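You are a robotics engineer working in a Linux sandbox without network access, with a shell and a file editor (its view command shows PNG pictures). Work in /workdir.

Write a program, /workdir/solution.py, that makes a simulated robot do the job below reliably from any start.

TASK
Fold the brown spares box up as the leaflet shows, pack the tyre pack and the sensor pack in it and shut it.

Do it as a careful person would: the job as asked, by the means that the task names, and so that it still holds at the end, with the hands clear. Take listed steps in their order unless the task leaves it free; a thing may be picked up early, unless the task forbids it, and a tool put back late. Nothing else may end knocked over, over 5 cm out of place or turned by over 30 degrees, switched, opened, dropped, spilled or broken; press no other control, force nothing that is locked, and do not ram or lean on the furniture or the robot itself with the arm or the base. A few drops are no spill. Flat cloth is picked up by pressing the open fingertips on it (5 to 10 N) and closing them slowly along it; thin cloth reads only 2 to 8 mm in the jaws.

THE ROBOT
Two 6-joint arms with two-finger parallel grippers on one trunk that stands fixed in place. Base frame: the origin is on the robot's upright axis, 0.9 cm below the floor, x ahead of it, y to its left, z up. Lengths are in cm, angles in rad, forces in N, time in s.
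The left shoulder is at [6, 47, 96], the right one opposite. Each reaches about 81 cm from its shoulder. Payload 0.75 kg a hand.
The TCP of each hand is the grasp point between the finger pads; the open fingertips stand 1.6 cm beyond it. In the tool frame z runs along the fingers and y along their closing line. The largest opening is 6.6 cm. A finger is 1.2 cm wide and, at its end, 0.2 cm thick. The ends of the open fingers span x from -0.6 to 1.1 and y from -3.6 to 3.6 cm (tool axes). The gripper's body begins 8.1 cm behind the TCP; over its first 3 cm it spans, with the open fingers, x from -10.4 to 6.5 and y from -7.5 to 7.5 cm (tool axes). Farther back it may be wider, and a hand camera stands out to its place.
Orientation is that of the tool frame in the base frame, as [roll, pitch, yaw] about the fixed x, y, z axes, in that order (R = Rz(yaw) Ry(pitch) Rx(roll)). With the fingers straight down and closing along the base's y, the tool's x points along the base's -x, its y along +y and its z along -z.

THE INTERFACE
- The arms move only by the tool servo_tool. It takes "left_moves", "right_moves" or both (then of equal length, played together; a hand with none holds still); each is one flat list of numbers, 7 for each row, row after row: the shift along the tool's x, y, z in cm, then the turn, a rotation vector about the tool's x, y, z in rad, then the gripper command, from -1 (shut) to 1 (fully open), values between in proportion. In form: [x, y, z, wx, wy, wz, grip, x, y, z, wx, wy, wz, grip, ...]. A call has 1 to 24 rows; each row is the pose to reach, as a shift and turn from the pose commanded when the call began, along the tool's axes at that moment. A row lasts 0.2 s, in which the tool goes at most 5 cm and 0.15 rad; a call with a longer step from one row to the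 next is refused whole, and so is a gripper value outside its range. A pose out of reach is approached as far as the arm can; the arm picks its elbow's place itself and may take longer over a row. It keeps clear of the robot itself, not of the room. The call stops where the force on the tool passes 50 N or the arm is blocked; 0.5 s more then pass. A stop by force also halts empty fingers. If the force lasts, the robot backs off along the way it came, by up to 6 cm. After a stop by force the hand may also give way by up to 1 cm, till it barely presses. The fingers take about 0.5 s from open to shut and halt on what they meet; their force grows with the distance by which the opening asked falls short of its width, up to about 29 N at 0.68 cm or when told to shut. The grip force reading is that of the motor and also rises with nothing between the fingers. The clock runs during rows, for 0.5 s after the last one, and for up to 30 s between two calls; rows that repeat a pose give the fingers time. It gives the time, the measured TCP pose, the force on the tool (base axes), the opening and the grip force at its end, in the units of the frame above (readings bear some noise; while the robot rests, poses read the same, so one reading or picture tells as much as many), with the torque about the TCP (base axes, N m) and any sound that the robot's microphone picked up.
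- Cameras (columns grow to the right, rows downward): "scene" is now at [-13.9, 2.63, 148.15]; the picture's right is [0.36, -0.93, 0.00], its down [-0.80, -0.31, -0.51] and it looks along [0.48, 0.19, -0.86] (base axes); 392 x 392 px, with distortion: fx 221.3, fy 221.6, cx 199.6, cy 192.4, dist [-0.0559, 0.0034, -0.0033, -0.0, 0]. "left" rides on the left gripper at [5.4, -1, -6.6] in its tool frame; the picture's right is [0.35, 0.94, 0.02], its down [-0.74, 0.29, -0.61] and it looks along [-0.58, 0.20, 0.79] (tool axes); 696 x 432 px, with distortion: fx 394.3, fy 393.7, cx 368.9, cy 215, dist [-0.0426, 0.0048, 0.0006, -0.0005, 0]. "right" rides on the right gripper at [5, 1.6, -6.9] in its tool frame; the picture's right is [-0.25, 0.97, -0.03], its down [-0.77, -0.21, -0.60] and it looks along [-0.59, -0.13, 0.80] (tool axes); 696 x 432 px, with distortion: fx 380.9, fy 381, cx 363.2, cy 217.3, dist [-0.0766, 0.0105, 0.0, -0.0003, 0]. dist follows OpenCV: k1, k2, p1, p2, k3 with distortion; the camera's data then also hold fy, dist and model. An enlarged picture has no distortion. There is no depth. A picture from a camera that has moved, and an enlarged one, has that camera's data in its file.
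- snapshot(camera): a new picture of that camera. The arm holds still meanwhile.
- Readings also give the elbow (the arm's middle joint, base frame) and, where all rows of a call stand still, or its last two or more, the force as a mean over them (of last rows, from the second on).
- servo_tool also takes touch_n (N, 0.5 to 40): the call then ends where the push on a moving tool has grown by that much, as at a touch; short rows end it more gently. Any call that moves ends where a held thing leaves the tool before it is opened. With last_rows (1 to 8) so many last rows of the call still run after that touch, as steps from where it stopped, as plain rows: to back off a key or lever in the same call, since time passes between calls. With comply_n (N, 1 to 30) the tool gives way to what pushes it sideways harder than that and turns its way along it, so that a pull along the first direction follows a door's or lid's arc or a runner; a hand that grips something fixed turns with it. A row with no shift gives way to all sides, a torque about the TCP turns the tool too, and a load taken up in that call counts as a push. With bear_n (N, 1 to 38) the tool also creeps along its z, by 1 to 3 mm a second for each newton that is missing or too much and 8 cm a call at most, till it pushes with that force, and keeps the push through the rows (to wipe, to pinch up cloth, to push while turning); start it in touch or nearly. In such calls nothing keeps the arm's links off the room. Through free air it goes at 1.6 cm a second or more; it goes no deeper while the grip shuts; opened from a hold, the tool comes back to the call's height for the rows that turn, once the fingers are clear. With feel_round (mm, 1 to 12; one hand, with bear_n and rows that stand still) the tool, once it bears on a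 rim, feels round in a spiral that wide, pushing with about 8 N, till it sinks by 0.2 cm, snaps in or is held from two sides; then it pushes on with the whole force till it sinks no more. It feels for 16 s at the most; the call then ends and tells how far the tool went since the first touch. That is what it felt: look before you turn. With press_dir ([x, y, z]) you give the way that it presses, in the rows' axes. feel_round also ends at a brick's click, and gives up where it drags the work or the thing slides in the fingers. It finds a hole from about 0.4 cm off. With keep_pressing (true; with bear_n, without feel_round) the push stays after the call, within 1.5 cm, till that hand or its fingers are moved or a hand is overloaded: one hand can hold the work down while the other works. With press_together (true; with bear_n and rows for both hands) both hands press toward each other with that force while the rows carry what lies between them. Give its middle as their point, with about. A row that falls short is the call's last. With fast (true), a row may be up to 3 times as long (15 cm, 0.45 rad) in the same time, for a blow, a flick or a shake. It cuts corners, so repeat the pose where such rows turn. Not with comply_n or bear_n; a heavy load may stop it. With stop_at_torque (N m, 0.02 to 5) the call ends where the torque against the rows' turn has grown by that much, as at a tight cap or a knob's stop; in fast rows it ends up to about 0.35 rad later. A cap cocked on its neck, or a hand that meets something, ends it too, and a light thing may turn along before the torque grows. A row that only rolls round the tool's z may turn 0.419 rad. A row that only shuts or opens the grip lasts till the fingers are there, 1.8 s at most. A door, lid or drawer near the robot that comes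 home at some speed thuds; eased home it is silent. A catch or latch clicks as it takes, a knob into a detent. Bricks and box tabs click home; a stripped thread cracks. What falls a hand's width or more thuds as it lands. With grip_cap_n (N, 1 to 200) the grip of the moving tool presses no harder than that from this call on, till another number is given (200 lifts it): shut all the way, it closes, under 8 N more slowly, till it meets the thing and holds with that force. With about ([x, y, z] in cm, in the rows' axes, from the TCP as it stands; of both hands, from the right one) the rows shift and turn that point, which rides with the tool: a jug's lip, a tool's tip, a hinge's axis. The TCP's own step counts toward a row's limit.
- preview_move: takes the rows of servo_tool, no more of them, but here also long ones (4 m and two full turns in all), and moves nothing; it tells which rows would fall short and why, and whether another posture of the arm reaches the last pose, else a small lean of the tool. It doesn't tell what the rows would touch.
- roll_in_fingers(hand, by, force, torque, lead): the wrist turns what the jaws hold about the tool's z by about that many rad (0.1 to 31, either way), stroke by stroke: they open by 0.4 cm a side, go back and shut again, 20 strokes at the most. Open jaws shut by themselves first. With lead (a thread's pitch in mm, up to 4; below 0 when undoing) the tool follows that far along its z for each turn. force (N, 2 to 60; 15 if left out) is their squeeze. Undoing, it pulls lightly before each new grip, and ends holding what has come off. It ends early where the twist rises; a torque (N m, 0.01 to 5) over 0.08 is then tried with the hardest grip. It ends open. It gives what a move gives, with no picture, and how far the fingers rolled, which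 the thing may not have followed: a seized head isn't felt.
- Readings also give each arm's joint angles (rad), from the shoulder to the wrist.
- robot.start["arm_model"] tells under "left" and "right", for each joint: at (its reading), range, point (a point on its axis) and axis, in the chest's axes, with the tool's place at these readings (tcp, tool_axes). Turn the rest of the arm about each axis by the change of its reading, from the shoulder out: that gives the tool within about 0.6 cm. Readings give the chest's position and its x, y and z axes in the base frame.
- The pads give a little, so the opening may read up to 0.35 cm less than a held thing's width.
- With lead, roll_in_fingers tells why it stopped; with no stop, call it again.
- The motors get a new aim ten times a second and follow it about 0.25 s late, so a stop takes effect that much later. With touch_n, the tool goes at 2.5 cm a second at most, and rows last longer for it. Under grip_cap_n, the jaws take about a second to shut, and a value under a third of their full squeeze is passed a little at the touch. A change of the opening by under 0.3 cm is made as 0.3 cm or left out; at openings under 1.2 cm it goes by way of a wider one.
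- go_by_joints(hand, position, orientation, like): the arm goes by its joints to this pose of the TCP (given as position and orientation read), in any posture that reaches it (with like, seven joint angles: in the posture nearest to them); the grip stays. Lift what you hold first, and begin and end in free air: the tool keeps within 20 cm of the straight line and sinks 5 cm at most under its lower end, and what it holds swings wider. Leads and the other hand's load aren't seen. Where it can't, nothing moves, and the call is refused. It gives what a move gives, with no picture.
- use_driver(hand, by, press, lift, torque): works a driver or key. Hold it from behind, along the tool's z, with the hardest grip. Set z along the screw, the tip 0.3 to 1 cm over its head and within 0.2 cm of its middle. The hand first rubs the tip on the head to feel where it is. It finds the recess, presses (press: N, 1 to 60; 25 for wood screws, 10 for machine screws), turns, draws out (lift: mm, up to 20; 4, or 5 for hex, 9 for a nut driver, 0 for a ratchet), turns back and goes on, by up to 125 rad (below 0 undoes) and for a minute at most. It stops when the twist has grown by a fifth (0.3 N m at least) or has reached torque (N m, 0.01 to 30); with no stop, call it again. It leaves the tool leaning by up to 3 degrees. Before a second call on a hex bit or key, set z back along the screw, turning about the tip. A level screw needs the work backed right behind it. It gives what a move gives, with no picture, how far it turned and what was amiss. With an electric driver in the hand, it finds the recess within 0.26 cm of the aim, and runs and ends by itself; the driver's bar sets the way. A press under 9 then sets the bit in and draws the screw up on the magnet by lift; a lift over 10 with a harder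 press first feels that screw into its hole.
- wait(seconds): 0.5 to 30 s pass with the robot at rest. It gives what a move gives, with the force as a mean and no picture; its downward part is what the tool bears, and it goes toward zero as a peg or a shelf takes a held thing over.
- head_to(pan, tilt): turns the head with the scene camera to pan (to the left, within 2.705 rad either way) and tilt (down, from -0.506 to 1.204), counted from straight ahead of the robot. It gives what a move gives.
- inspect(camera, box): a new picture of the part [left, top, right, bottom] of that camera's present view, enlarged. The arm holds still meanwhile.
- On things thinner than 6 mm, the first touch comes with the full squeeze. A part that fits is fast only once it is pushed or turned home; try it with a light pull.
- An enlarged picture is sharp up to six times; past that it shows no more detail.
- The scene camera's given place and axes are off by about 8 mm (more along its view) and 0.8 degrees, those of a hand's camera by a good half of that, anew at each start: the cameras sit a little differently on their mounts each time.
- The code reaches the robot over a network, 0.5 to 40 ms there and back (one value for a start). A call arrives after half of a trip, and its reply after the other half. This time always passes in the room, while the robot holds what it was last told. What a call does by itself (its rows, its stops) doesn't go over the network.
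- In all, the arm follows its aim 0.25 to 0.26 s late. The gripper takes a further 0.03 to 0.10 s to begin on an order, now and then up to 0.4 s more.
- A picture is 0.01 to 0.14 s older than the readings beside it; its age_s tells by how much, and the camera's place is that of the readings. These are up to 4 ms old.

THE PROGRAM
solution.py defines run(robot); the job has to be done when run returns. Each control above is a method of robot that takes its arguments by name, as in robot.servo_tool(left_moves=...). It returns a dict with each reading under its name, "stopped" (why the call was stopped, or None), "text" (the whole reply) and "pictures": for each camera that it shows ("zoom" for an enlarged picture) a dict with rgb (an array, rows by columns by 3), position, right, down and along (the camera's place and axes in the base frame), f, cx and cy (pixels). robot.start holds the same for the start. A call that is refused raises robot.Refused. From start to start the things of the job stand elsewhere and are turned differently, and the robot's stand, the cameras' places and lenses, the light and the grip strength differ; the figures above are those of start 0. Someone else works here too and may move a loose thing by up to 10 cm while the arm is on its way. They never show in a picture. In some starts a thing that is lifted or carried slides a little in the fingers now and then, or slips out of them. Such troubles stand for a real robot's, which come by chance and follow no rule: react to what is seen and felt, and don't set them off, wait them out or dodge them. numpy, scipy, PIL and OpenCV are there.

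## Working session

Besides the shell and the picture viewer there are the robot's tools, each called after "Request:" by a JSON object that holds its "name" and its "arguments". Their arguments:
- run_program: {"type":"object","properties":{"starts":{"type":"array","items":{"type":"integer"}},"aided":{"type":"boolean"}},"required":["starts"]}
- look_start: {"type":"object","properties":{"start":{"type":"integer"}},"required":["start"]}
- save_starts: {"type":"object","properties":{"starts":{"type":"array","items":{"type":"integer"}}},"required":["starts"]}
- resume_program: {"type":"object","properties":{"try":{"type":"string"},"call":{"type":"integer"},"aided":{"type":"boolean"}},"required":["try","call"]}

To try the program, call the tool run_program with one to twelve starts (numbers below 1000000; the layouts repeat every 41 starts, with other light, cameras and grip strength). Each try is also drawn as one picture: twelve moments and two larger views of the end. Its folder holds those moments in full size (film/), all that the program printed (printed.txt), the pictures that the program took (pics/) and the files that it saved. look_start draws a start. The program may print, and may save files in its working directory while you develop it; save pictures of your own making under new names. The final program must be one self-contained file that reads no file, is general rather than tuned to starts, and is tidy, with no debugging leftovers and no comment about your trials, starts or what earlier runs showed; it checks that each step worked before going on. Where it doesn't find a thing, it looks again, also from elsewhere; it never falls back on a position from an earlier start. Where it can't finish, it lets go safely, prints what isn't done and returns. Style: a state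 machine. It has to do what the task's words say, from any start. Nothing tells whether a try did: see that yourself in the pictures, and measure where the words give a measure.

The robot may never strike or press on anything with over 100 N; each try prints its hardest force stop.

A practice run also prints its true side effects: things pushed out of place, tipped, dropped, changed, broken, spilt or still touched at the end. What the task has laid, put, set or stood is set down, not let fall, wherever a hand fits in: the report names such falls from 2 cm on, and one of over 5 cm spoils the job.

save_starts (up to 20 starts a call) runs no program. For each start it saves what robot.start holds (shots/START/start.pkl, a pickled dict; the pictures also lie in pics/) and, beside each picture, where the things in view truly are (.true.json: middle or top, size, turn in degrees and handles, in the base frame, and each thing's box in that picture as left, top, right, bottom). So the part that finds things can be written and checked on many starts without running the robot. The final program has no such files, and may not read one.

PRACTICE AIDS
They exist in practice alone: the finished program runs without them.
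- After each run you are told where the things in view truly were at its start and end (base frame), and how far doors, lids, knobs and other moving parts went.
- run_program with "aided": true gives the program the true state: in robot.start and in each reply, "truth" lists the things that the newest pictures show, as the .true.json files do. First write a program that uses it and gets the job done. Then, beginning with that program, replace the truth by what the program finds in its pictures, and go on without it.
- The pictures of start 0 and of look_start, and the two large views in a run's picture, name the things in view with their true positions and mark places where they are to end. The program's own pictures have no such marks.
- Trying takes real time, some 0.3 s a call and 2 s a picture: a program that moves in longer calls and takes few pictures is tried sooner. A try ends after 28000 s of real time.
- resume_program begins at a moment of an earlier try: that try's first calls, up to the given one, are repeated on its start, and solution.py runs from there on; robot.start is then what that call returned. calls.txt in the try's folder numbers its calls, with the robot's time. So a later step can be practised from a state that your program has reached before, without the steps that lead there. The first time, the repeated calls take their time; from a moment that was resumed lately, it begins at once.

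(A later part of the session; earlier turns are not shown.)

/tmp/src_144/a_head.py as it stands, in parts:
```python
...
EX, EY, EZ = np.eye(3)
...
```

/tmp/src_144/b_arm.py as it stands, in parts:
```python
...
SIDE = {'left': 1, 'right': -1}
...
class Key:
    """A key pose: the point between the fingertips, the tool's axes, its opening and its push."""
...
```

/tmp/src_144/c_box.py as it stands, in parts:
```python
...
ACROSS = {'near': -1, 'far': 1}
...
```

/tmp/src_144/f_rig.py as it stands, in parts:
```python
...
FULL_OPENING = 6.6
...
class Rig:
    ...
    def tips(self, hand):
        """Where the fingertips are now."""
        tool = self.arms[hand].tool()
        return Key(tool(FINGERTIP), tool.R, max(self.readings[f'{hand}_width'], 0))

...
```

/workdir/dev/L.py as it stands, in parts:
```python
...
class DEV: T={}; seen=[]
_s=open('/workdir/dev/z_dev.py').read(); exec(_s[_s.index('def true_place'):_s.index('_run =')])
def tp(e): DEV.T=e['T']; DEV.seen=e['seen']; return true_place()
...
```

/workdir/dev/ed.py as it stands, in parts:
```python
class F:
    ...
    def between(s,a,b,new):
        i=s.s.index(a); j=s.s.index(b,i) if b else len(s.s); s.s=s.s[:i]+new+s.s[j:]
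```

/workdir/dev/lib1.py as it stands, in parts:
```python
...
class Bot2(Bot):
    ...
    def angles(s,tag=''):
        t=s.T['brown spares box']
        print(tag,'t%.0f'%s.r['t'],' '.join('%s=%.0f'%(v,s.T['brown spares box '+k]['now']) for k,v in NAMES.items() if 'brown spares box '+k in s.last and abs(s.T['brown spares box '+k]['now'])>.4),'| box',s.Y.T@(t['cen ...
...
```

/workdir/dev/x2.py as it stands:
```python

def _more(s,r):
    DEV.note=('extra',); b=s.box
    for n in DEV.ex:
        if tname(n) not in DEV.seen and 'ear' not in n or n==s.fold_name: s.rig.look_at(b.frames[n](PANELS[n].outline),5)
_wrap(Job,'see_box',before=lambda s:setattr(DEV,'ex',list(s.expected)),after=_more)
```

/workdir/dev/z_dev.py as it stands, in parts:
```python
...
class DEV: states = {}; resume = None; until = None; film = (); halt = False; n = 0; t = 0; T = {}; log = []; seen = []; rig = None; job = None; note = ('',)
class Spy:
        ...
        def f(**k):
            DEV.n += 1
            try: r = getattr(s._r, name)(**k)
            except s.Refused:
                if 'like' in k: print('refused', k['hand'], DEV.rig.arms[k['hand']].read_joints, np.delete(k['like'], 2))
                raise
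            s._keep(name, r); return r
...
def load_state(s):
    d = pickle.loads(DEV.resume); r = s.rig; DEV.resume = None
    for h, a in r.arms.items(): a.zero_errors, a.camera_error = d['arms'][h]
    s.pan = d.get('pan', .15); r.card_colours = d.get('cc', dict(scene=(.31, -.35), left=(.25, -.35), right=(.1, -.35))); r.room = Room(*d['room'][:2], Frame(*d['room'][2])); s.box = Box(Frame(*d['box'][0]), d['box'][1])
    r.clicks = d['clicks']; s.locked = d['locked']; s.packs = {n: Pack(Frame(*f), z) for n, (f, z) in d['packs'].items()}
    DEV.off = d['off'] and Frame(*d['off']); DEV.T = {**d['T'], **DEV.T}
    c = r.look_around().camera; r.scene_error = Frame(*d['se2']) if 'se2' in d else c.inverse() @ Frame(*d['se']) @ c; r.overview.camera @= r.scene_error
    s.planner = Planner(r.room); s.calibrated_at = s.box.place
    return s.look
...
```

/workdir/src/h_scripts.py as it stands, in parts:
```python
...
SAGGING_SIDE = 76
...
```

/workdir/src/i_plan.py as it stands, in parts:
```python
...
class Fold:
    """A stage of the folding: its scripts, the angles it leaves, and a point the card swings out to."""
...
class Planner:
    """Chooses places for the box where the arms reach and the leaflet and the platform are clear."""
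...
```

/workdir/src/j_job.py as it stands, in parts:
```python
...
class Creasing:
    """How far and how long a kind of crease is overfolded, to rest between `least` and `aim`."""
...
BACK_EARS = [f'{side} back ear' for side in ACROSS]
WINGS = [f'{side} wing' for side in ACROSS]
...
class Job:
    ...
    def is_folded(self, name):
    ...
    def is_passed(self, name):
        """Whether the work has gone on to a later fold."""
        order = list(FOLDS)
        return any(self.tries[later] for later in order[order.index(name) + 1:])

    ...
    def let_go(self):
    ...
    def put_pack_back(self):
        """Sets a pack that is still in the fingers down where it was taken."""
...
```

Request:
{"name": "resume_program", "arguments": {"try": "144_start123", "call": 471, "aided": true}}

```text
start 123: the program ran to its end; ended at 771 s after 10 calls; force stops 0; side effects: none; picture: runs/148_start123/film.png
truly, at the start (base frame, cm): brown spares box middle [38.1, 27.9, 75.1], turned 22.0 degrees; tyre pack middle [37.5, -6.9, 75.9], turned -103.0 degrees; brown spares box inside top [38.0, 28.0, 75.2], turned 22.0 degrees; sensor pack middle [55.8, 6.5, 75.9], turned 43.0 degrees; brown spares box right back ear middle [44.4, 42.5, 75.1], turned to 0.0 degrees (shut 90.0, open 0.0); brown spares box back wall middle [33.8, 38.4, 75.1], turned to -0.0 degrees (shut 90.0, open 0.0); brown spares box right side middle [48.6, 32.1, 75.1], turned to -0.0 degrees (shut 90.0, open 0.0); brown spares box right lid wing middle [39.2, 52.5, 75.1], turned to 0.0 degrees (shut 90.0, open 0.0); brown spares box lid middle [29.8, 48.4, 75.1], turned to 0.0 degrees (shut 90.0, open 0.0); brown spares box left back ear middle [23.4, 34.1, 75.1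], turned to 0.0 degrees (shut 90.0, open 0.0); brown spares box left side middle [27.6, 23.6, 75.1], turned to 0.0 degrees (shut 90.0, open 0.0); brown spares box right front ear middle [52.7, 21.6, 75.1], turned to -0.0 degrees (shut 90.0, open 0.0); brown spares box front wall middle [42.3, 17.4, 75.1], turned to -0.0 degrees (shut 90.0, open 0.0); brown spares box left lid wing middle [20.2, 44.9, 75.1], turned to 0.0 degrees (shut 90.0, open 0.0); brown spares box wall top middle [43.4, 14.6, 75.1], turned to -0.0 degrees (shut 90.0, open 0.0); brown spares box lid flap middle [26.0, 58.0, 75.1], turned to 0.0 degrees (shut 90.0, open 0.0)
truly, at the end (base frame, cm): brown spares box middle [50.2, -16.8, 76.9], turned 30.0 degrees; tyre pack middle [59.2, -23.3, 75.9], turned 177.0 degrees; brown spares box inside top [50.1, -16.6, 77.0], turned 30.0 degrees; brown spares box front wall middle [55.4, -25.8, 79.8], turned to 39.9 degrees (shut 90.0, open 0.0); brown spares box wall top middle [56.3, -27.3, 82.1], turned to 54.6 degrees (shut 90.0, open 0.0); brown spares box inner wall middle [55.3, -25.6, 84.2], turned to 35.1 degrees (shut 90.0, open 0.0); brown spares box left front ear middle [49.2, -26.6, 80.6], turned to 87.5 degrees (shut 90.0, open 0.0); brown spares box right front ear middle [59.5, -21.0, 80.7], turned to 82.5 degrees (shut 90.0, open 0.0); brown spares box left side middle [42.5, -20.8, 79.5], turned to 87.6 degrees (shut 90.0, open 0.0); brown spares box right side middle [57.7, -12.1, 79.5], turned to 85.7 degrees (shut 90.0, open 0.0); brown spares box right back ear middle [51.0, -6.2, 78.7], turned to 87.1 degrees (shut 90.0, open 0.0); brown spares box left back ear middle [40.4, -11.6, 78.6], turned to 74.5 degrees (shut 90.0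, open 0.0); brown spares box back wall middle [44.6, -7.0, 75.5], turned to -1.7 degrees (shut 90.0, open 0.0); brown spares box lid middle [39.5, 2.0, 77.6], turned to 26.5 degrees (shut 90.0, open 0.0); brown spares box left lid wing middle [30.6, -3.0, 78.3], turned to 16.4 degrees (shut 90.0, open 0.0); brown spares box right lid wing middle [48.2, 7.2, 78.3], turned to 17.7 degrees (shut 90.0, open 0.0)
truly, parts that move: brown spares box right back ear turns from 90 (shut) to 0 (open) degrees: 0 at the start, 0 to 87.2 on the way, 87.1 at the end; brown spares box back wall turns from 90 (shut) to 0 (open) degrees: -0 at the start, -1.7 to 2.2 on the way, -1.7 at the end; brown spares box right side turns from 90 (shut) to 0 (open) degrees: -0 at the start, -0 to 87 on the way, 85.7 at the end; brown spares box right lid wing turns from 90 (shut) to 0 (open) degrees: 0 at the start, 0 to 17.7 on the way, 17.7 at the end; brown spares box lid turns from 90 (shut) to 0 (open) degrees: 0 at the start, 0 to 41 on the way, 26.5 at the end; brown spares box left back ear turns from 90 (shut) to 0 (open) degrees: 0 at the start, 0 to 74.5 on the way, 74.5 at the end; brown spares box left side turns from 90 (shut) to 0 (open) degrees: 0 at the start, 0 to 87.7 on the way, 87.6 at the end; brown spares box right front ear turns from 90 (shut) to 0 (open) degrees: -0 at the start, -0 to 82.5 on the way, 82.5 at the end
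```

```bash
cd /workdir && dev/o 1 60
```

```text
== 148_start123
#477 nS=84(88) fS=72(86) nB=95(74) fB=92(87) nF=88 fF=82 FW=51 WT=66 IW=0(44) nW=12(16) fW=22(18) LID=24(41) at 81.8 11.8 2 ERR[52.48 57.7   0.88] > clear t[ 55. -25.]
#480 clear: the tyre pack has moved
#481     nS=88 fS=86 nB=74 fB=87 FW=40 WT=55 IW=35 nW=16 fW=18 BW=-2 LID=26 moved[-32.4 -27.1  28.1] r d[ 0.  -0.1  0.2] F[ 1 -2  4] w6.6
#481 sim 771 real 24 cpu 8
```

```bash
cd /workdir && python3 - <<'E'
import sys; sys.path.insert(0,'dev'); from ed import F
with F('j') as f:
    f.sub('''    def let_go(self):
        with suppress(Trouble):
            self.put_pack_back()
        for hand in SIDE:
''','''    def let_go(self):
        """The lower hand leaves last, so that it strips off any card that clings to the other."""
        with suppress(Trouble):
            self.put_pack_back()
        for hand in sorted(SIDE, key=lambda hand: -self.rig.tips(hand).p[2]):
''')
with F('f') as f:
    f.sub('''        for back, up in ((14, 0), (8, 4), (0, 10), (3, 3)):
            out = replace(loose, p=loose.p - back * loose.R[:, 2] + up * EZ)
''','''        for back, up in ((14, 0), (8, 4), (0, 10), (3, 3)):
            out = Key(now.p - back * now.R[:, 2] + up * EZ, now.R, min(2 * loose.opening, FULL_OPENING))
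''')
E
dev/rs 144_start123 444 "DEV.film=('roll',); DEV.halt=True; DEV.until=lambda s: s.locked
def _sag(s,r):
    if not s.tries['roll']: s.box=s.box.folded({'far side':70})
_wrap(Job,'see_box',after=_sag)" x2.py
```

```text
/workdir/runs/144_start123
```

Request:
{"name": "resume_program", "arguments": {"try": "144_start123", "call": 444, "aided": true}}

```text
start 123: the program ran to its end; ended at 791 s after 76 calls; force stops 0; side effects: spares box right side is still touched; spares box right back ear is still touched; picture: runs/149_start123/film.png
truly, at the start (base frame, cm): brown spares box middle [38.1, 27.9, 75.1], turned 22.0 degrees; tyre pack middle [37.5, -6.9, 75.9], turned -103.0 degrees; brown spares box inside top [38.0, 28.0, 75.2], turned 22.0 degrees; sensor pack middle [55.8, 6.5, 75.9], turned 43.0 degrees; brown spares box right back ear middle [44.4, 42.5, 75.1], turned to 0.0 degrees (shut 90.0, open 0.0); brown spares box back wall middle [33.8, 38.4, 75.1], turned to -0.0 degrees (shut 90.0, open 0.0); brown spares box right side middle [48.6, 32.1, 75.1], turned to -0.0 degrees (shut 90.0, open 0.0); brown spares box right lid wing middle [39.2, 52.5, 75.1], turned to 0.0 degrees (shut 90.0, open 0.0); brown spares box lid middle [29.8, 48.4, 75.1], turned to 0.0 degrees (shut 90.0, open 0.0); brown spares box left back ear middle [23.4, 34.1, 75.1], turned to 0.0 degrees (shut 90.0, open 0.0); brown spares box left side middle [27.6, 23.6, 75.1], turned to 0.0 degrees (shut 90.0, open 0.0); brown spares box right front ear middle [52.7, 21.6, 75.1], turned to -0.0 degrees (shut 90.0, open 0.0); brown spares box front wall middle [42.3, 17.4, 75.1], turned to -0.0 degrees (shut 90.0, open 0.0); brown spares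 box left lid wing middle [20.2, 44.9, 75.1], turned to 0.0 degrees (shut 90.0, open 0.0); brown spares box wall top middle [43.4, 14.6, 75.1], turned to -0.0 degrees (shut 90.0, open 0.0); brown spares box lid flap middle [26.0, 58.0, 75.1], turned to 0.0 degrees (shut 90.0, open 0.0)
truly, at the end (base frame, cm): brown spares box middle [57.3, 3.2, 89.7], turned 9.0 degrees; tyre pack middle [55.0, -25.2, 75.9], turned -156.0 degrees; brown spares box inside top [57.1, 3.4, 89.7], turned 9.0 degrees; sensor pack middle [59.8, -15.9, 75.9], turned 29.0 degrees; brown spares box right side middle [61.4, 4.5, 99.1], turned to 55.3 degrees (shut 90.0, open 0.0); brown spares box back wall middle [58.2, 14.3, 87.7], turned to -1.7 degrees (shut 90.0, open 0.0); brown spares box front wall middle [54.9, -6.9, 92.5], turned to 43.5 degrees (shut 90.0, open 0.0); brown spares box inner wall middle [51.7, -6.0, 94.7], turned to 56.9 degrees (shut 90.0, open 0.0); brown spares box left back ear middle [52.2, 11.3, 85.1], turned to 89.7 degrees (shut 90.0, open 0.0); brown spares box left side middle [50.0, 2.8, 84.0], turned to 86.7 degrees (shut 90.0, open 0.0); brown spares box left front ear middle [50.9, -5.2, 87.9], turned to 87.5 degrees (shut 90.0, open 0.0); brown spares box lid middle [56.4, 24.8, 87.8], turned to 25.9 degrees (shut 90.0, open 0.0); spares box leaflet middle [76.0, 21.3, 88.2], turned -82.0 degrees; brown spares box left lid wing middle [49.9, 24.0, 79.9], turned to 16.4 degrees (shut 90.0, open 0.0); brown spares box lid flap middle [53.6, 34.7, 88.6], turned to 1.2 degrees (shut 90.0, open 0.0)
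truly, parts that move: brown spares box right back ear turns from 90 (shut) to 0 (open) degrees: 0 at the start, 0 to 113.4 on the way, 113.4 at the end; brown spares box back wall turns from 90 (shut) to 0 (open) degrees: -0 at the start, -1.7 to -0 on the way, -1.7 at the end; brown spares box right side turns from 90 (shut) to 0 (open) degrees: -0 at the start, -0 to 87.8 on the way, 55.3 at the end; brown spares box right lid wing turns from 90 (shut) to 0 (open) degrees: 0 at the start, 0 to 17.6 on the way, 17.6 at the end; brown spares box lid turns from 90 (shut) to 0 (open) degrees: 0 at the start, 0 to 25.9 on the way, 25.9 at the end; brown spares box left back ear turns from 90 (shut) to 0 (open) degrees: 0 at the start, 0 to 89.7 on the way, 89.7 at the end; brown spares box left side turns from 90 (shut) to 0 (open) degrees: 0 at the start, 0 to 88.1 on the way, 86.7 at the end; brown spares box right front ear turns from 90 (shut) to 0 (open) degrees: -0 at the start, -0 to 99 on the way, 87.4 at the end
```

```bash
cd /workdir && dev/o 1 60; dev/f 149 4 400 "0:12"
```

```text
== 149_start123
#448 nS=78 fS=70 nB=94 fB=90 nF=87 fF=81 FW=18(25) WT=62(54) nW=12(16) fW=22(18) LID=24 at 39.7 -6.9 -8 > roll
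#451     nS=80 fS=78 nB=90 fB=88 FW=25 WT=54 nW=16 fW=18 l d[-0.3 -0.5  0.2] F[-15   9   4]
#453     fB=86 moved[ 0.  -0.   0.5] l d[-0.5 -0.5  0.1] F[ 4 -4 24]
#455     moved[ 0.  -0.   0.1] l d[-0.4 -0.5  0.2] F[ 14 -12  16]
#457     l d[-0.3 -0.4  0.1] F[ 11 -12  17]
#459     fS=81 moved[-0.1  0.2 -0.3] l d[-0.1 -0.3  0.1] F[ 16 -13  17]
#463     r d[ 0.  -0.   0.1] F[-6 -4  5] w0.0
#465     r d[-0.   0.2  0.1] F[-6 -5  4] w0.0
#467     fF=84 FW=64 r d[ 0.3 -0.1  0.2] F[-6 -9  6] w0.0
#469     fF=88 FW=82 WT=56 LID=25 moved[-0.4  0.4 -2. ] r d[-0.1  0.6  0.5] F[-1 -4 -7] w5.0
#471     nF=95 fF=93 FW=87 WT=57 IW=4 r d[-0.1  0.5  0.5] F[-3 -5 -5] w5.0
#473     nF=97 fF=94 r d[-0.1  0.4  0.3] F[-2 -5 -5] w5.3
#475     nS=82 nF=101 fF=98 FW=91 WT=53 IW=24 r d[-0.   0.7  1.1] F[-3 -5  5] w4.4
#477     fS=82 nF=88 fF=87 FW=76 WT=55 IW=9 r d[-0.3  0.2 -0. ] F[3 0 2] w6.0
#479     nF=90 fF=90 FW=83 WT=62 r d[-0.2  0.5  0.3] F[-2 -3 -6] w5.3
#481     nF=95 fF=94 FW=87 WT=60 IW=16 r d[-0.3  0.7  0.6] F[-1 -2 -1] w5.0
#483     nF=98 fF=98 FW=89 WT=57 IW=27 r d[-0.2  0.8  0.9] F[-4 -5  5] w4.5
#485     FW=91 WT=46 IW=52 moved[-0.3  0.5 -2.4] r d[-0.1  1.   1. ] F[-8 -8 13] w4.2
#487     nF=92 fF=92 WT=31 IW=94 r d[0.1 0.5 1. ] F[ -6 -11  15] w4.2
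#489     nS=84 fS=84 WT=35 IW=98 moved[-0.3  0.6 -2.8] r d[0.1 1.1 2. ] F[-10 -13  26] w3.3
#491     nF=89 fF=89 FW=89 IW=104 moved[-0.2  0.6 -2.4] r d[0.1 1.2 2.1] F[ 0  7 18] w3.0
#493     IW=109 moved[-0.2  0.6 -2.8] r d[0.1 1.4 2.2] F[ 1  6 15] w2.5
#495     moved[-0.2  0.6 -3.2] r d[-0.   1.3  2.2] F[ 0  5 18] w2.2
#497     nS=86 fS=86 WT=40 IW=113 r d[0.  1.2 2.2] F[-4  2 19] w1.9
#499     fB=89 WT=56 moved[ 0.   0.8 -4. ] r d[0.  1.  1.8] F[-6 -3 22] w1.4
#501     nS=88 WT=60 IW=108 r d[-0.   0.9  0.7] F[-1  4 -4] w1.9
#503     fS=88 FW=90 WT=62 IW=118 r d[-0.   0.8  0.3] F[ 1  4 -1] w0.9
#505     r d[-0.1  0.5  0.1] F[4 8 7] w1.4
#507     r d[-0.1  0.3 -0.1] F[ -1   1 -10] w1.9
#509     moved[-0.2  0.6 -4.5] r d[-0.3  0.7  0.6] F[-3  1 10] w0.9
#511     WT=64 IW=116 r d[-0.2  0.5  0.3] F[-4  0  5] w1.3
#513     IW=114 r d[-0.3  0.5  0.1] F[ 0  3 -6] w1.7
#516 refused left [ 0.77  0.91  0.99 -2.4  -0.85  1.77] [-0.1  -0.33  2.12 -0.04  1.34 -0.06]
#517 refused left [ 0.77  0.91  0.99 -2.4  -0.85  1.77] [ 0.33  0.29  1.55 -1.22  0.25  0.85]
#519 refused left [ 0.55  0.65  1.27 -1.82 -0.3   1.32] [ 0.33  0.29  1.55 -1.22  0.25  0.85]
#519 fold: go_by_joints was refused: it found no way there; nothing moved
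#520     nS=87 fS=55 nB=90 fB=113 fF=87 FW=44 WT=45 IW=57 nW=16 fW=18 BW=-2 LID=26 moved[16.2 12.7 17.3] r d[ 0.1 -0.  -0. ] F[ 7  8 -2] w3.0
#520 sim 791 real 113 cpu 8
12
```

View /tmp/a.png

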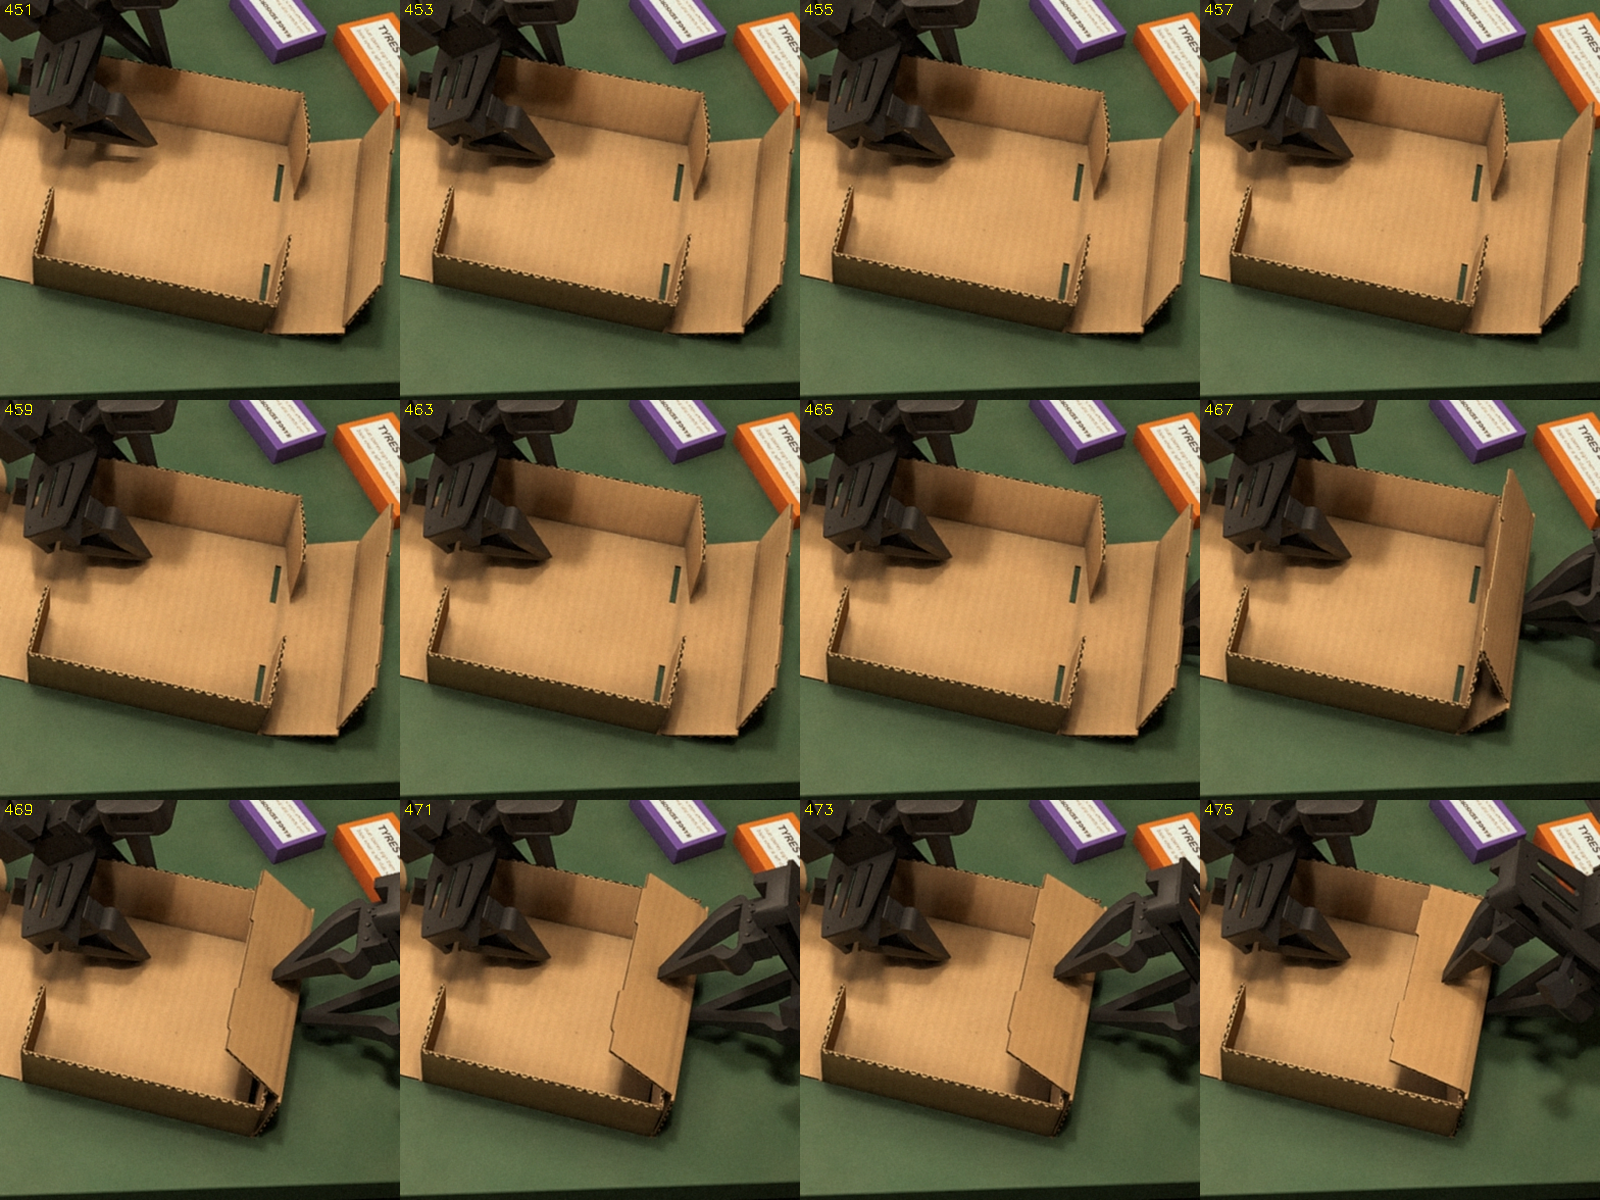

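```bash
cd /workdir && cp /tmp/src_144/h_scripts.py src/h_scripts.py && grep -n "ear$" runs/144_start123/out.txt && c=$(grep "> far front ear" runs/144_start123/out.txt | sed 's/#\([0-9]*\).*/\1/') && dev/rs 144_start123 $c "DEV.film=('far front ear',); DEV.only='right'; DEV.rows=3; DEV.halt=True; DEV.view=[[0,-15,0],[14,0,7]]; DEV.until=lambda s: s.tries['far front ear']" x2.py; echo $c
```

```text
17:#343 nS=86 nB=-15 nF=-12 > near back ear
18:#359 nS=81 nB=92 > far back ear
19:#375 fS=79 fB=90 > near front ear
20:#391 nF=88 > far front ear
/workdir/runs/144_start123
391
```

Request:
{"name": "resume_program", "arguments": {"try": "144_start123", "call": 391, "aided": true}}

```text
start 123: the program ran to its end; ended at 656 s after 52 calls; force stops 0; side effects: none; picture: runs/150_start123/film.png
truly, at the start (base frame, cm): brown spares box middle [38.1, 27.9, 75.1], turned 22.0 degrees; tyre pack middle [37.5, -6.9, 75.9], turned -103.0 degrees; brown spares box inside top [38.0, 28.0, 75.2], turned 22.0 degrees; sensor pack middle [55.8, 6.5, 75.9], turned 43.0 degrees; brown spares box right back ear middle [44.4, 42.5, 75.1], turned to 0.0 degrees (shut 90.0, open 0.0); brown spares box back wall middle [33.8, 38.4, 75.1], turned to -0.0 degrees (shut 90.0, open 0.0); brown spares box right side middle [48.6, 32.1, 75.1], turned to -0.0 degrees (shut 90.0, open 0.0); brown spares box right lid wing middle [39.2, 52.5, 75.1], turned to 0.0 degrees (shut 90.0, open 0.0); brown spares box lid middle [29.8, 48.4, 75.1], turned to 0.0 degrees (shut 90.0, open 0.0); brown spares box left back ear middle [23.4, 34.1, 75.1], turned to 0.0 degrees (shut 90.0, open 0.0); brown spares box left side middle [27.6, 23.6, 75.1], turned to 0.0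 degrees (shut 90.0, open 0.0); brown spares box right front ear middle [52.7, 21.6, 75.1], turned to -0.0 degrees (shut 90.0, open 0.0); brown spares box front wall middle [42.3, 17.4, 75.1], turned to -0.0 degrees (shut 90.0, open 0.0); brown spares box left lid wing middle [20.2, 44.9, 75.1], turned to 0.0 degrees (shut 90.0, open 0.0); brown spares box wall top middle [43.4, 14.6, 75.1], turned to -0.0 degrees (shut 90.0, open 0.0); brown spares box lid flap middle [26.0, 58.0, 75.1], turned to 0.0 degrees (shut 90.0, open 0.0)
truly, at the end (base frame, cm): brown spares box middle [39.1, -7.3, 75.1], turned -8.0 degrees; tyre pack middle [55.0, -25.2, 75.9], turned -156.0 degrees; brown spares box inside top [39.1, -7.1, 75.2], turned -8.0 degrees; sensor pack middle [59.8, -15.9, 75.9], turned 29.0 degrees; brown spares box lid flap middle [43.5, 23.2, 82.7], turned to 1.3 degrees (shut 90.0, open 0.0); brown spares box inner wall middle [36.7, -24.4, 75.1], turned to -0.0 degrees (shut 90.0, open 0.0); brown spares box wall top middle [37.1, -21.5, 75.1], turned to -0.0 degrees (shut 90.0, open 0.0); brown spares box left lid wing middle [32.1, 15.4, 79.1], turned to 16.4 degrees (shut 90.0, open 0.0); brown spares box front wall middle [37.5, -18.5, 75.1], turned to 0.1 degrees (shut 90.0, open 0.0); brown spares box right front ear middle [44.1, -16.7, 78.3], turned to 84.2 degrees (shut 90.0, open 0.0); brown spares box lid middle [42.1, 13.9, 78.4], turned to 24.2 degrees (shut 90.0, open 0.0)
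truly, parts that move: brown spares box right back ear turns from 90 (shut) to 0 (open) degrees: 0 at the start, -20 to 148.1 on the way, 88.1 at the end; brown spares box back wall turns from 90 (shut) to 0 (open) degrees: -0 at the start, -1 to 5.6 on the way, -0 at the end; brown spares box right side turns from 90 (shut) to 0 (open) degrees: -0 at the start, -0 to 143.4 on the way, 78.3 at the end; brown spares box right lid wing turns from 90 (shut) to 0 (open) degrees: 0 at the start, 0 to 38.8 on the way, 17.6 at the end; brown spares box lid turns from 90 (shut) to 0 (open) degrees: 0 at the start, 0 to 70 on the way, 24.2 at the end; brown spares box left back ear turns from 90 (shut) to 0 (open) degrees: 0 at the start, -27.9 to 154 on the way, 89.7 at the end; brown spares box left side turns from 90 (shut) to 0 (open) degrees: 0 at the start, 0 to 146.6 on the way, 80 at the end; brown spares box right front ear turns from 90 (shut) to 0 (open) degrees: -0 at the start, -20.1 to 143.7 on the way, 84.2 at the end
```

```bash
cd /workdir && dev/o 1 60; dev/f 150 5 320 "1:16"
```

```text
== 150_start123
#395 nS=78 fS=79 nB=92 fB=90 nF=89 fF=-5 nW=12(16) fW=24(18) LID=25 at 39.4 -7.2 -7 > far front ear
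#405     nS=80 nB=90 fB=88 fF=-8 nW=16 fW=18 moved[-0.1  0.1 -0.4] r d[-0.4  0.4  6. ] F[3 1 3] w5.0
#407     r d[-0.4  0.5  1.5] F[-9 -3  4] w5.0
#409     r d[-0.3  0.4  0.1] F[-9 -3  4] w5.0
#411     fF=7 r d[ 0.3 -8.7 -0.3] F[10  4 -7] w5.0
#413     fF=39 r d[-2.2 -8.   0.3] F[10  3 -7] w5.1
#415     fF=72 r d[-3.7 -5.9  0.6] F[ 8  3 -6] w4.2
#417     fF=102 r d[-3.2 -3.2  0.4] F[-4 -4  4] w2.5
#419     fF=118 r d[-1.8 -1.8  0.3] F[-6 -6  6] w0.8
#421     fF=134 r d[-0.6 -0.6  0.3] F[2 1 4] w0.0
#423     fF=144 r d[0.  0.  0.1] F[1 1 3] w0.0
#426     fF=123 r d[-0.5  5.8 -8. ] F[-2  0 -6] w0.0
#428     fF=100 r d[-1.2  3.9 -7.9] F[-7 -5  3] w0.0
#430     fF=84 r d[-0.   0.2 -8.1] F[-8 -3  3] w0.0
#432     r d[-0.1  0.2 -4.1] F[ 6  4 -7] w0.0
#443 fF=86 > front wall lift
#443 sim 654 real 62 cpu 9
13
```

View /tmp/a.png

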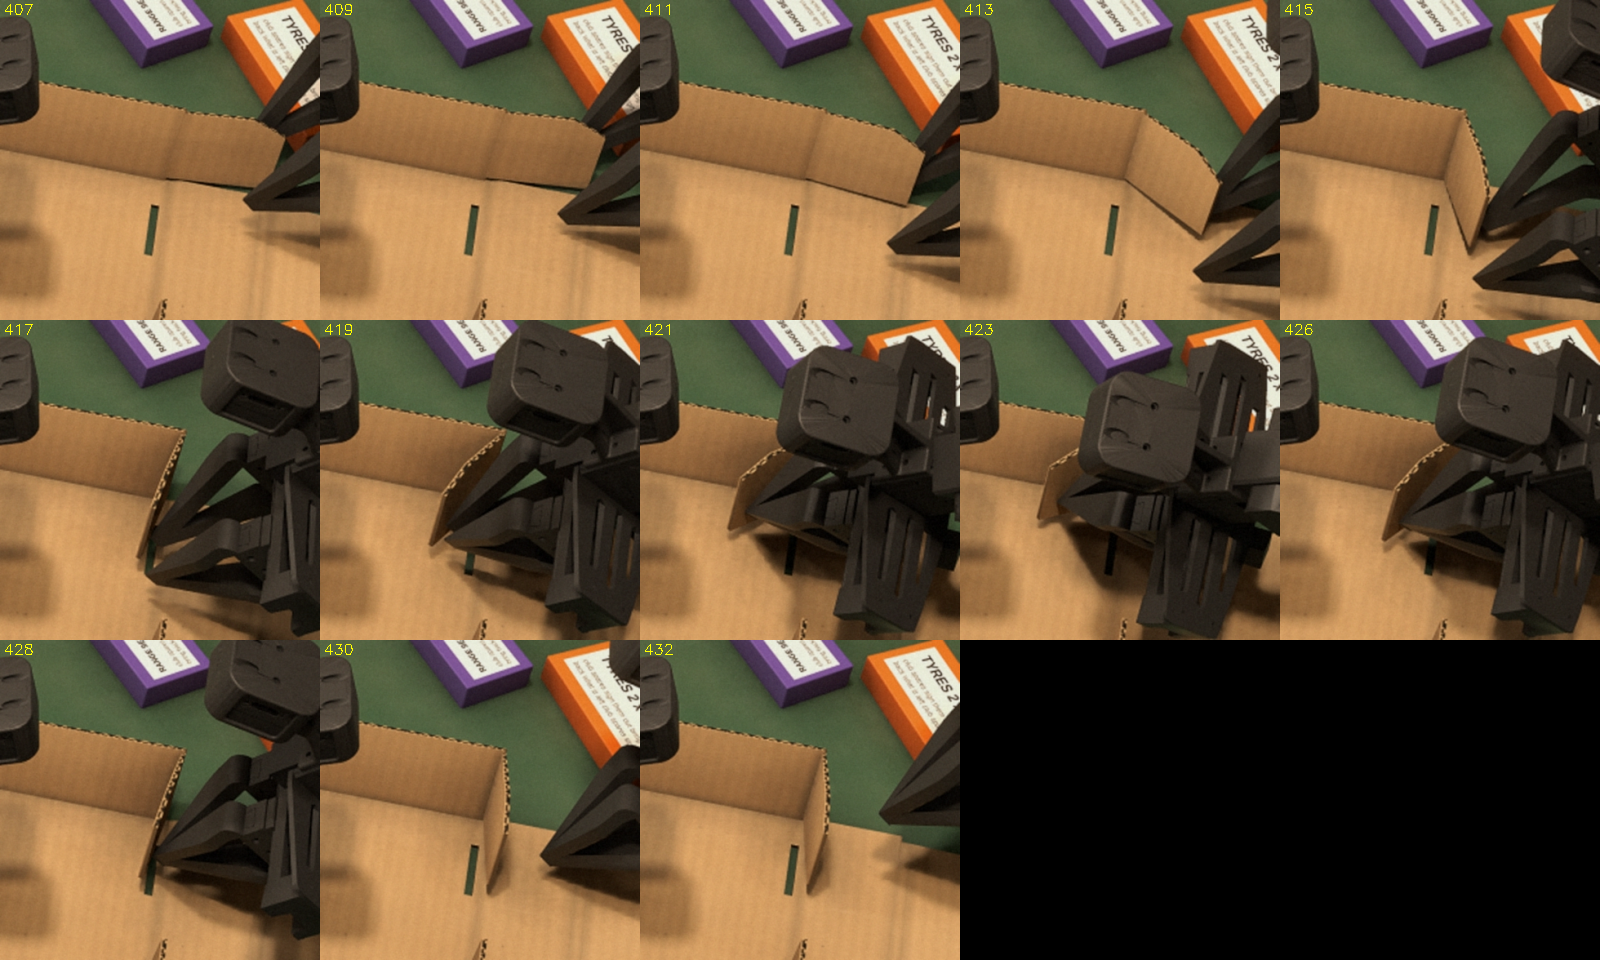

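```bash
cd /workdir && python3 - <<'E'
import sys; sys.path.insert(0,'dev'); from ed import F
with F('i') as f:
    f.sub('''    folds['front wall lift'] =''','''    for side in ACROSS:
        folds[f'{side} side trim'] = Fold(partial(side_scripts, side, top=104, dwell=25), {f'{side} side': 80})
    folds['front wall lift'] =''')
with F('j') as f:
    f.sub('''        if name == 'back wall lift' and''','''        if name.endswith('trim'):
            return (angles[name.removesuffix(' trim')] > SAGGING_SIDE or self.tries[name] >= 2
                    or self.is_folded('front wall lift'))
        if name == 'back wall lift' and''')
    f.sub("RAISED_LID = 14\n","RAISED_LID = 14\nSAGGING_SIDE = 75\n")
E
c=$(grep "> front wall lift" runs/144_start123/out.txt | sed 's/#\([0-9]*\).*/\1/') && dev/rs 144_start123 $c "DEV.film=('far side trim',); DEV.halt=True; DEV.until=lambda s: s.locked
def _sag(s,r):
    if not s.tries['far side trim']: print('seen', s.box.angles['far side']); s.box=s.box.folded({'far side':70})
_wrap(Job,'see_box',after=_sag)" x2.py; echo $c
```

```text
/workdir/runs/144_start123
407
```

Request:
{"name": "resume_program", "arguments": {"try": "144_start123", "call": 407, "aided": true}}

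```text
start 123: the program ran to its end; ended at 853 s after 110 calls; force stops 0; side effects: none; picture: runs/151_start123/film.png
truly, at the start (base frame, cm): brown spares box middle [38.1, 27.9, 75.1], turned 22.0 degrees; tyre pack middle [37.5, -6.9, 75.9], turned -103.0 degrees; brown spares box inside top [38.0, 28.0, 75.2], turned 22.0 degrees; sensor pack middle [55.8, 6.5, 75.9], turned 43.0 degrees; brown spares box right back ear middle [44.4, 42.5, 75.1], turned to 0.0 degrees (shut 90.0, open 0.0); brown spares box back wall middle [33.8, 38.4, 75.1], turned to -0.0 degrees (shut 90.0, open 0.0); brown spares box right side middle [48.6, 32.1, 75.1], turned to -0.0 degrees (shut 90.0, open 0.0); brown spares box right lid wing middle [39.2, 52.5, 75.1], turned to 0.0 degrees (shut 90.0, open 0.0); brown spares box lid middle [29.8, 48.4, 75.1], turned to 0.0 degrees (shut 90.0, open 0.0); brown spares box left back ear middle [23.4, 34.1, 75.1], turned to 0.0 degrees (shut 90.0, open 0.0); brown spares box left side middle [27.6, 23.6, 75.1], turned to 0.0 degrees (shut 90.0, open 0.0); brown spares box right front ear middle [52.7, 21.6, 75.1], turned to -0.0 degrees (shut 90.0, open 0.0); brown spares box front wall middle [42.3, 17.4, 75.1], turned to -0.0 degrees (shut 90.0, open 0.0); brown spares box left lid wing middle [20.2, 44.9, 75.1], turned to 0.0 degrees (shut 90.0, open 0.0); brown spares box wall top middle [43.4, 14.6, 75.1], turned to -0.0 degrees (shut 90.0, open 0.0); brown spares box lid flap middle [26.0, 58.0, 75.1], turned to 0.0 degrees (shut 90.0, open 0.0)
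truly, at the end (base frame, cm): brown spares box middle [39.2, -7.7, 75.1], turned -10.0 degrees; tyre pack middle [55.0, -25.2, 75.9], turned -156.0 degrees; brown spares box inside top [39.2, -7.5, 75.2], turned -10.0 degrees; sensor pack middle [59.8, -15.9, 75.9], turned 29.0 degrees; brown spares box lid flap middle [44.7, 22.6, 82.8], turned to 1.2 degrees (shut 90.0, open 0.0); brown spares box wall top middle [37.7, -15.9, 80.4], turned to 89.6 degrees (shut 90.0, open 0.0); brown spares box left lid wing middle [33.0, 15.3, 79.2], turned to 16.4 degrees (shut 90.0, open 0.0); brown spares box front wall middle [37.6, -16.2, 77.7], turned to 89.5 degrees (shut 90.0, open 0.0); brown spares box inner wall middle [37.7, -15.5, 77.8], turned to 89.6 degrees (shut 90.0, open 0.0); brown spares box lid middle [43.0, 13.4, 78.5], turned to 25.0 degrees (shut 90.0, open 0.0)
truly, parts that move: brown spares box right back ear turns from 90 (shut) to 0 (open) degrees: 0 at the start, 0 to 88.1 on the way, 88 at the end; brown spares box back wall turns from 90 (shut) to 0 (open) degrees: -0 at the start, -1.2 to 3.1 on the way, -0.4 at the end; brown spares box right side turns from 90 (shut) to 0 (open) degrees: -0 at the start, -0 to 92 on the way, 89.2 at the end; brown spares box right lid wing turns from 90 (shut) to 0 (open) degrees: 0 at the start, 0 to 17.6 on the way, 17.6 at the end; brown spares box lid turns from 90 (shut) to 0 (open) degrees: 0 at the start, 0 to 25.6 on the way, 25 at the end; brown spares box left back ear turns from 90 (shut) to 0 (open) degrees: 0 at the start, 0 to 89.7 on the way, 89.7 at the end; brown spares box left side turns from 90 (shut) to 0 (open) degrees: 0 at the start, 0 to 89.9 on the way, 89.2 at the end; brown spares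 box right front ear turns from 90 (shut) to 0 (open) degrees: -0 at the start, -7.9 to 140 on the way, 89.6 at the end
```

```bash
cd /workdir && dev/o 1 60
```

```text
== 151_start123
#409 seen 77.1
#411 nS=78 fS=70 nB=92 fB=90 nF=88 fF=82 nW=12(16) fW=23(18) LID=25 at 39.4 -7.2 -8 > far side trim
#414     nS=80 fS=78 nB=90 nW=16 fW=18 l d[-0.4 -0.2  0.2] F[-2  0  3]
#416     l d[-0.3 -0.3  0.2] F[-3  1 24]
#420     r d[-0.2  0.1  0.2] F[2 1 5] w6.6
#422     fS=92 moved[-0.4 -0.3 -2.7] l d[-0.7 -0.4  0.1] F[-4  0 25] r d[ 0.3 -0.1 -0.2] F[13  6 -8] w6.6
#431 fS=86 at 39.1 -7.5 -11 > front wall lift
#449 FW=17(21) at 39.5 -7.6 -10 > front
#468 WT=62(54) > roll
#507 nS=87 fF=82(90) FW=87 WT=81 IW=100 > lock
#511   MSG ['heard: click, click']
#517 WT=81(90) IW=100(90) > near wing
#517 sim 851 real 245 cpu 19
```

```bash
cd /workdir && python3 - <<'E'
import sys; sys.path.insert(0,'dev'); from ed import F
with F('i') as f:
    f.sub('''        folds[f'{side} side trim'] = Fold(partial(side_scripts, side, top=104, dwell=25), {f'{side} side': 80})
''','''        folds[f'{side} side trim'] = Fold(partial(side_scripts, side, top=100, dwell=25),
                                          {f'{side} side': 82})
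''')
    f.sub('''        folds[f'{side} wing'] = Fold(partial(wing_scripts, side), {f'{side} wing': 94, 'lid': 8})
''','''        folds[f'{side} wing'] = Fold(partial(wing_scripts, side),
                                     {f'{side} wing': 94, 'back wall': 0, 'lid': 8})
''')
with F('j') as f:
    f.sub('''            settled = self.is_passed('lock' if name in BACK_EARS else name)
''','''            settled = name in (*BACK_EARS, *WINGS) and self.tries['back wall lift'] > 0
''')
    f.between('    def is_passed(','    def creasing_of','')
    f.sub('''        return ['lid', *folds] if lid_is_low and folds[0].endswith('lift') else folds
''','''        return ['lid', *folds] if lid_is_low and folds[0].endswith(('lift', 'flap', 'back wall')) else folds
''')
    f.sub("Creasing(87, 92, 153, 10), 'wing': Creasing(87, 93, 156, 8)","Creasing(87, 93, 154, 20), 'wing': Creasing(88, 94, 156, 8)")
    f.sub("SETTLING = 4","SETTLING = 6")
E
dev/rs 144_start131 475 "DEV.film=('near wing',); DEV.only='left'; DEV.rows=3; DEV.below=2; DEV.view=[[-15,14,0],[0,30,5]]
def _low(s,r): s.creasing['wing']=Creasing(74,82,138,6)
_wrap(Job,'__init__',after=_low)" x2.py
```

```text
/workdir/runs/144_start131
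```

Request:
{"name": "resume_program", "arguments": {"try": "144_start131", "call": 475, "aided": true}}

```text
start 131: the program ran to its end; ended at 1419 s after 392 calls; force stops 0; side effects: none; picture: runs/152_start131/film.png
truly, at the start (base frame, cm): brown spares box middle [35.6, 9.8, 74.6], turned -29.0 degrees; tyre pack middle [33.0, -24.8, 75.4], turned -146.0 degrees; brown spares box inside top [35.7, 10.0, 74.8], turned -29.0 degrees; sensor pack middle [36.4, -14.9, 75.4], turned -180.0 degrees; brown spares box front wall middle [30.1, -0.1, 74.6], turned to -0.0 degrees (shut 90.0, open 0.0); brown spares box left front ear middle [20.2, 5.5, 74.6], turned to -0.0 degrees (shut 90.0, open 0.0); brown spares box left side middle [25.7, 15.4, 74.6], turned to -0.0 degrees (shut 90.0, open 0.0); brown spares box wall top middle [28.6, -2.7, 74.6], turned to -0.0 degrees (shut 90.0, open 0.0); brown spares box inner wall middle [27.2, -5.2, 74.6], turned to -0.0 degrees (shut 90.0, open 0.0); brown spares box right front ear middle [40.0, -5.5, 74.6], turned to -0.0 degrees (shut 90.0, open 0.0); brown spares box right side middle [45.5, 4.3, 74.6], turned to -0.0 degrees (shut 90.0, open 0.0); brown spares box back wall middle [41.1, 19.7, 74.6], turned to -0.0 degrees (shut 90.0, open 0.0); brown spares box left back ear middle [31.2, 25.2, 74.6], turned to 0.0 degrees (shut 90.0, open 0.0); brown spares box right back ear middle [50.9, 14.2, 74.6], turned to 0.0 degrees (shut 90.0, open 0.0); brown spares box lid middle [46.4, 29.2, 74.6], turned to 0.0 degrees (shut 90.0, open 0.0); brown spares box left lid wing middle [37.6, 34.5, 74.6], turned to 0.0 degrees (shut 90.0, open 0.0)
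truly, at the end (base frame, cm): brown spares box middle [41.1, -15.6, 74.6], turned -4.0 degrees; tyre pack middle [37.4, -13.2, 75.7], turned -97.0 degrees; brown spares box inside top [41.1, -15.4, 74.8], turned -4.0 degrees; sensor pack middle [44.7, -13.8, 75.7], turned -90.0 degrees; brown spares box wall top middle [40.5, -23.9, 80.0], turned to 83.2 degrees (shut 90.0, open 0.0); brown spares box front wall middle [40.5, -24.3, 77.3], turned to 89.5 degrees (shut 90.0, open 0.0); brown spares box inner wall middle [40.5, -23.6, 77.4], turned to 96.0 degrees (shut 90.0, open 0.0); brown spares box right front ear middle [46.2, -24.3, 77.3], turned to 89.6 degrees (shut 90.0, open 0.0); brown spares box left side middle [32.4, -15.0, 77.3], turned to 89.1 degrees (shut 90.0, open 0.0); brown spares box lid flap middle [41.6, -7.6, 96.3], turned to 32.6 degrees (shut 90.0, open 0.0); brown spares box right side middle [49.7, -16.2, 77.3], turned to 89.1 degrees (shut 90.0, open 0.0)
truly, parts that move: brown spares box front wall turns from 90 (shut) to 0 (open) degrees: -0 at the start, -0 to 92.8 on the way, 89.5 at the end; brown spares box left front ear turns from 90 (shut) to 0 (open) degrees: -0 at the start, -27.9 to 144.9 on the way, 89.6 at the end; brown spares box left side turns from 90 (shut) to 0 (open) degrees: -0 at the start, -0 to 146.8 on the way, 89.1 at the end; brown spares box wall top turns from 90 (shut) to 0 (open) degrees: -0 at the start, -0.2 to 98.9 on the way, 83.2 at the end; brown spares box inner wall turns from 90 (shut) to 0 (open) degrees: -0 at the start, -0.1 to 114.2 on the way, 96 at the end; brown spares box right front ear turns from 90 (shut) to 0 (open) degrees: -0 at the start, -12.8 to 150.1 on the way, 89.6 at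 the end; brown spares box right side turns from 90 (shut) to 0 (open) degrees: -0 at the start, -0 to 140.8 on the way, 89.1 at the end; brown spares box back wall turns from 90 (shut) to 0 (open) degrees: -0 at the start, -3.2 to 90.5 on the way, 85.9 at the end
```

```bash
cd /workdir && dev/o 1 60
```

```text
== 152_start131
#479 nS=88 fS=91 nB=92 fB=90 nF=86(90) fF=87 FW=89 WT=80(90) IW=99(89) nW=14(21) fW=20 LID=30 at 39.3 -5.9 -6 > near wing
#491     fS=89 nB=90 nF=90 fF=90 WT=90 IW=89 nW=21 fW=17 FL=1 BW=-3 LID=12 moved[0.  0.3 0.9] l d[-0.2  0.  -0. ] F[0 0 4]
#493     l d[-0.3  0.  -0.1] F[0 1 4]
#495     nW=18 l d[-6.4  0.1 -2.1] F[-17   7   7] r d[ 0.2 -0.   0.1] F[ 5  2 22] w0.0
#497     nW=29 LID=10 l d[-6.1  0.2 -1.3] F[-10   4  -5] r d[ 0.2 -0.   0.1] F[-5 -8 24] w0.0
#499     nW=47 l d[-5.3  0.1 -0.2] F[-9  3 -6] r d[0.1 0.  0.1] F[ 0 -2 22] w0.0
#501     nW=74 l d[-3.5  0.1  0.8] F[-13   7   5] r d[ 0.1 -0.   0.1] F[ 0 -2 23] w0.0
#503     nW=95 LID=8 l d[-2.1  0.1  1.1] F[-13   5   5] r d[ 0.1 -0.   0.1] F[ 0 -1 23] w0.0
#505     nW=118 l d[-0.9  0.1  0.8] F[-12   5   6] r d[ 0.1 -0.   0.1] F[ 1  1 23] w0.0
#507     nW=137 l d[-0.   0.1  0.1] F[-11   1   5] r d[ 0.1 -0.   0.1] F[ 0 -5 22] w0.0
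#509     nW=144 l d[ 0.2  0.1 -0.1] F[-10   2   6] r d[ 0.1 -0.   0.1] F[ 2  1 24] w0.0
#527 nW=86 LID=5 > far wing
#543 fW=79 at 39.6 -5.8 -4 > shift 39 0 -12
#555 at 39.0 0.1 -12 > lid
#575 LID=34 > back wall lift
#592 BW=35 LID=25 > flap
#613 FL=57 BW=15 > back wall
#630 BW=46 LID=30 > pack t[ 33. -38.]
#643 > pack s[ 49. -29.]
#656 > shut
#686 fB=95(90) FL=76(106) at 39.8 -9.3 -11 > shut
#715 nB=97(90) FL=102(75) BW=52(48) LID=36(40) at 40.8 -16.7 -10 > shut
#742 FL=109(76) BW=46 LID=42 at 41.8 -24.8 -8 > shift 39 -16 -6
#757 WT=80(85) IW=99(94) LID=37 at 38.9 -15.8 -6 > shut
#784 LID=44 at 40.6 -24.2 -5 > shift 39 -16 -6
#798 at 38.9 -16.1 -6 > shut
#825 FL=79 BW=41 at 40.7 -24.6 -4 > shift 39 -16 -6
#841 at 38.9 -16.1 -6 > shut
#867 fW=77(6) FL=81(33) BW=49(86) LID=50(76) at 40.9 -15.6 -3 > shut
#867 Stopped, because "shut" was tried too often. Not done: shut.
#867 sim 1416 real 730 cpu 63
```

```bash
cd /workdir && sed -i 's/^SETTLING = 6/SETTLING = 3/' src/j_job.py && python3 - <<'E'
import sys; sys.path.insert(0,'dev'); from ed import F
with F('z_dev.py') as f:
    f.sub("    s.planner = Planner(r.room); s.calibrated_at","    if getattr(DEV, 'keep', 0): s.tries.update(d['tries'])\n    s.planner = Planner(r.room); s.calibrated_at")
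E
dev/rs 152_start131 715 "DEV.keep=1" x2.py
```

```text
/workdir/runs/152_start131
```

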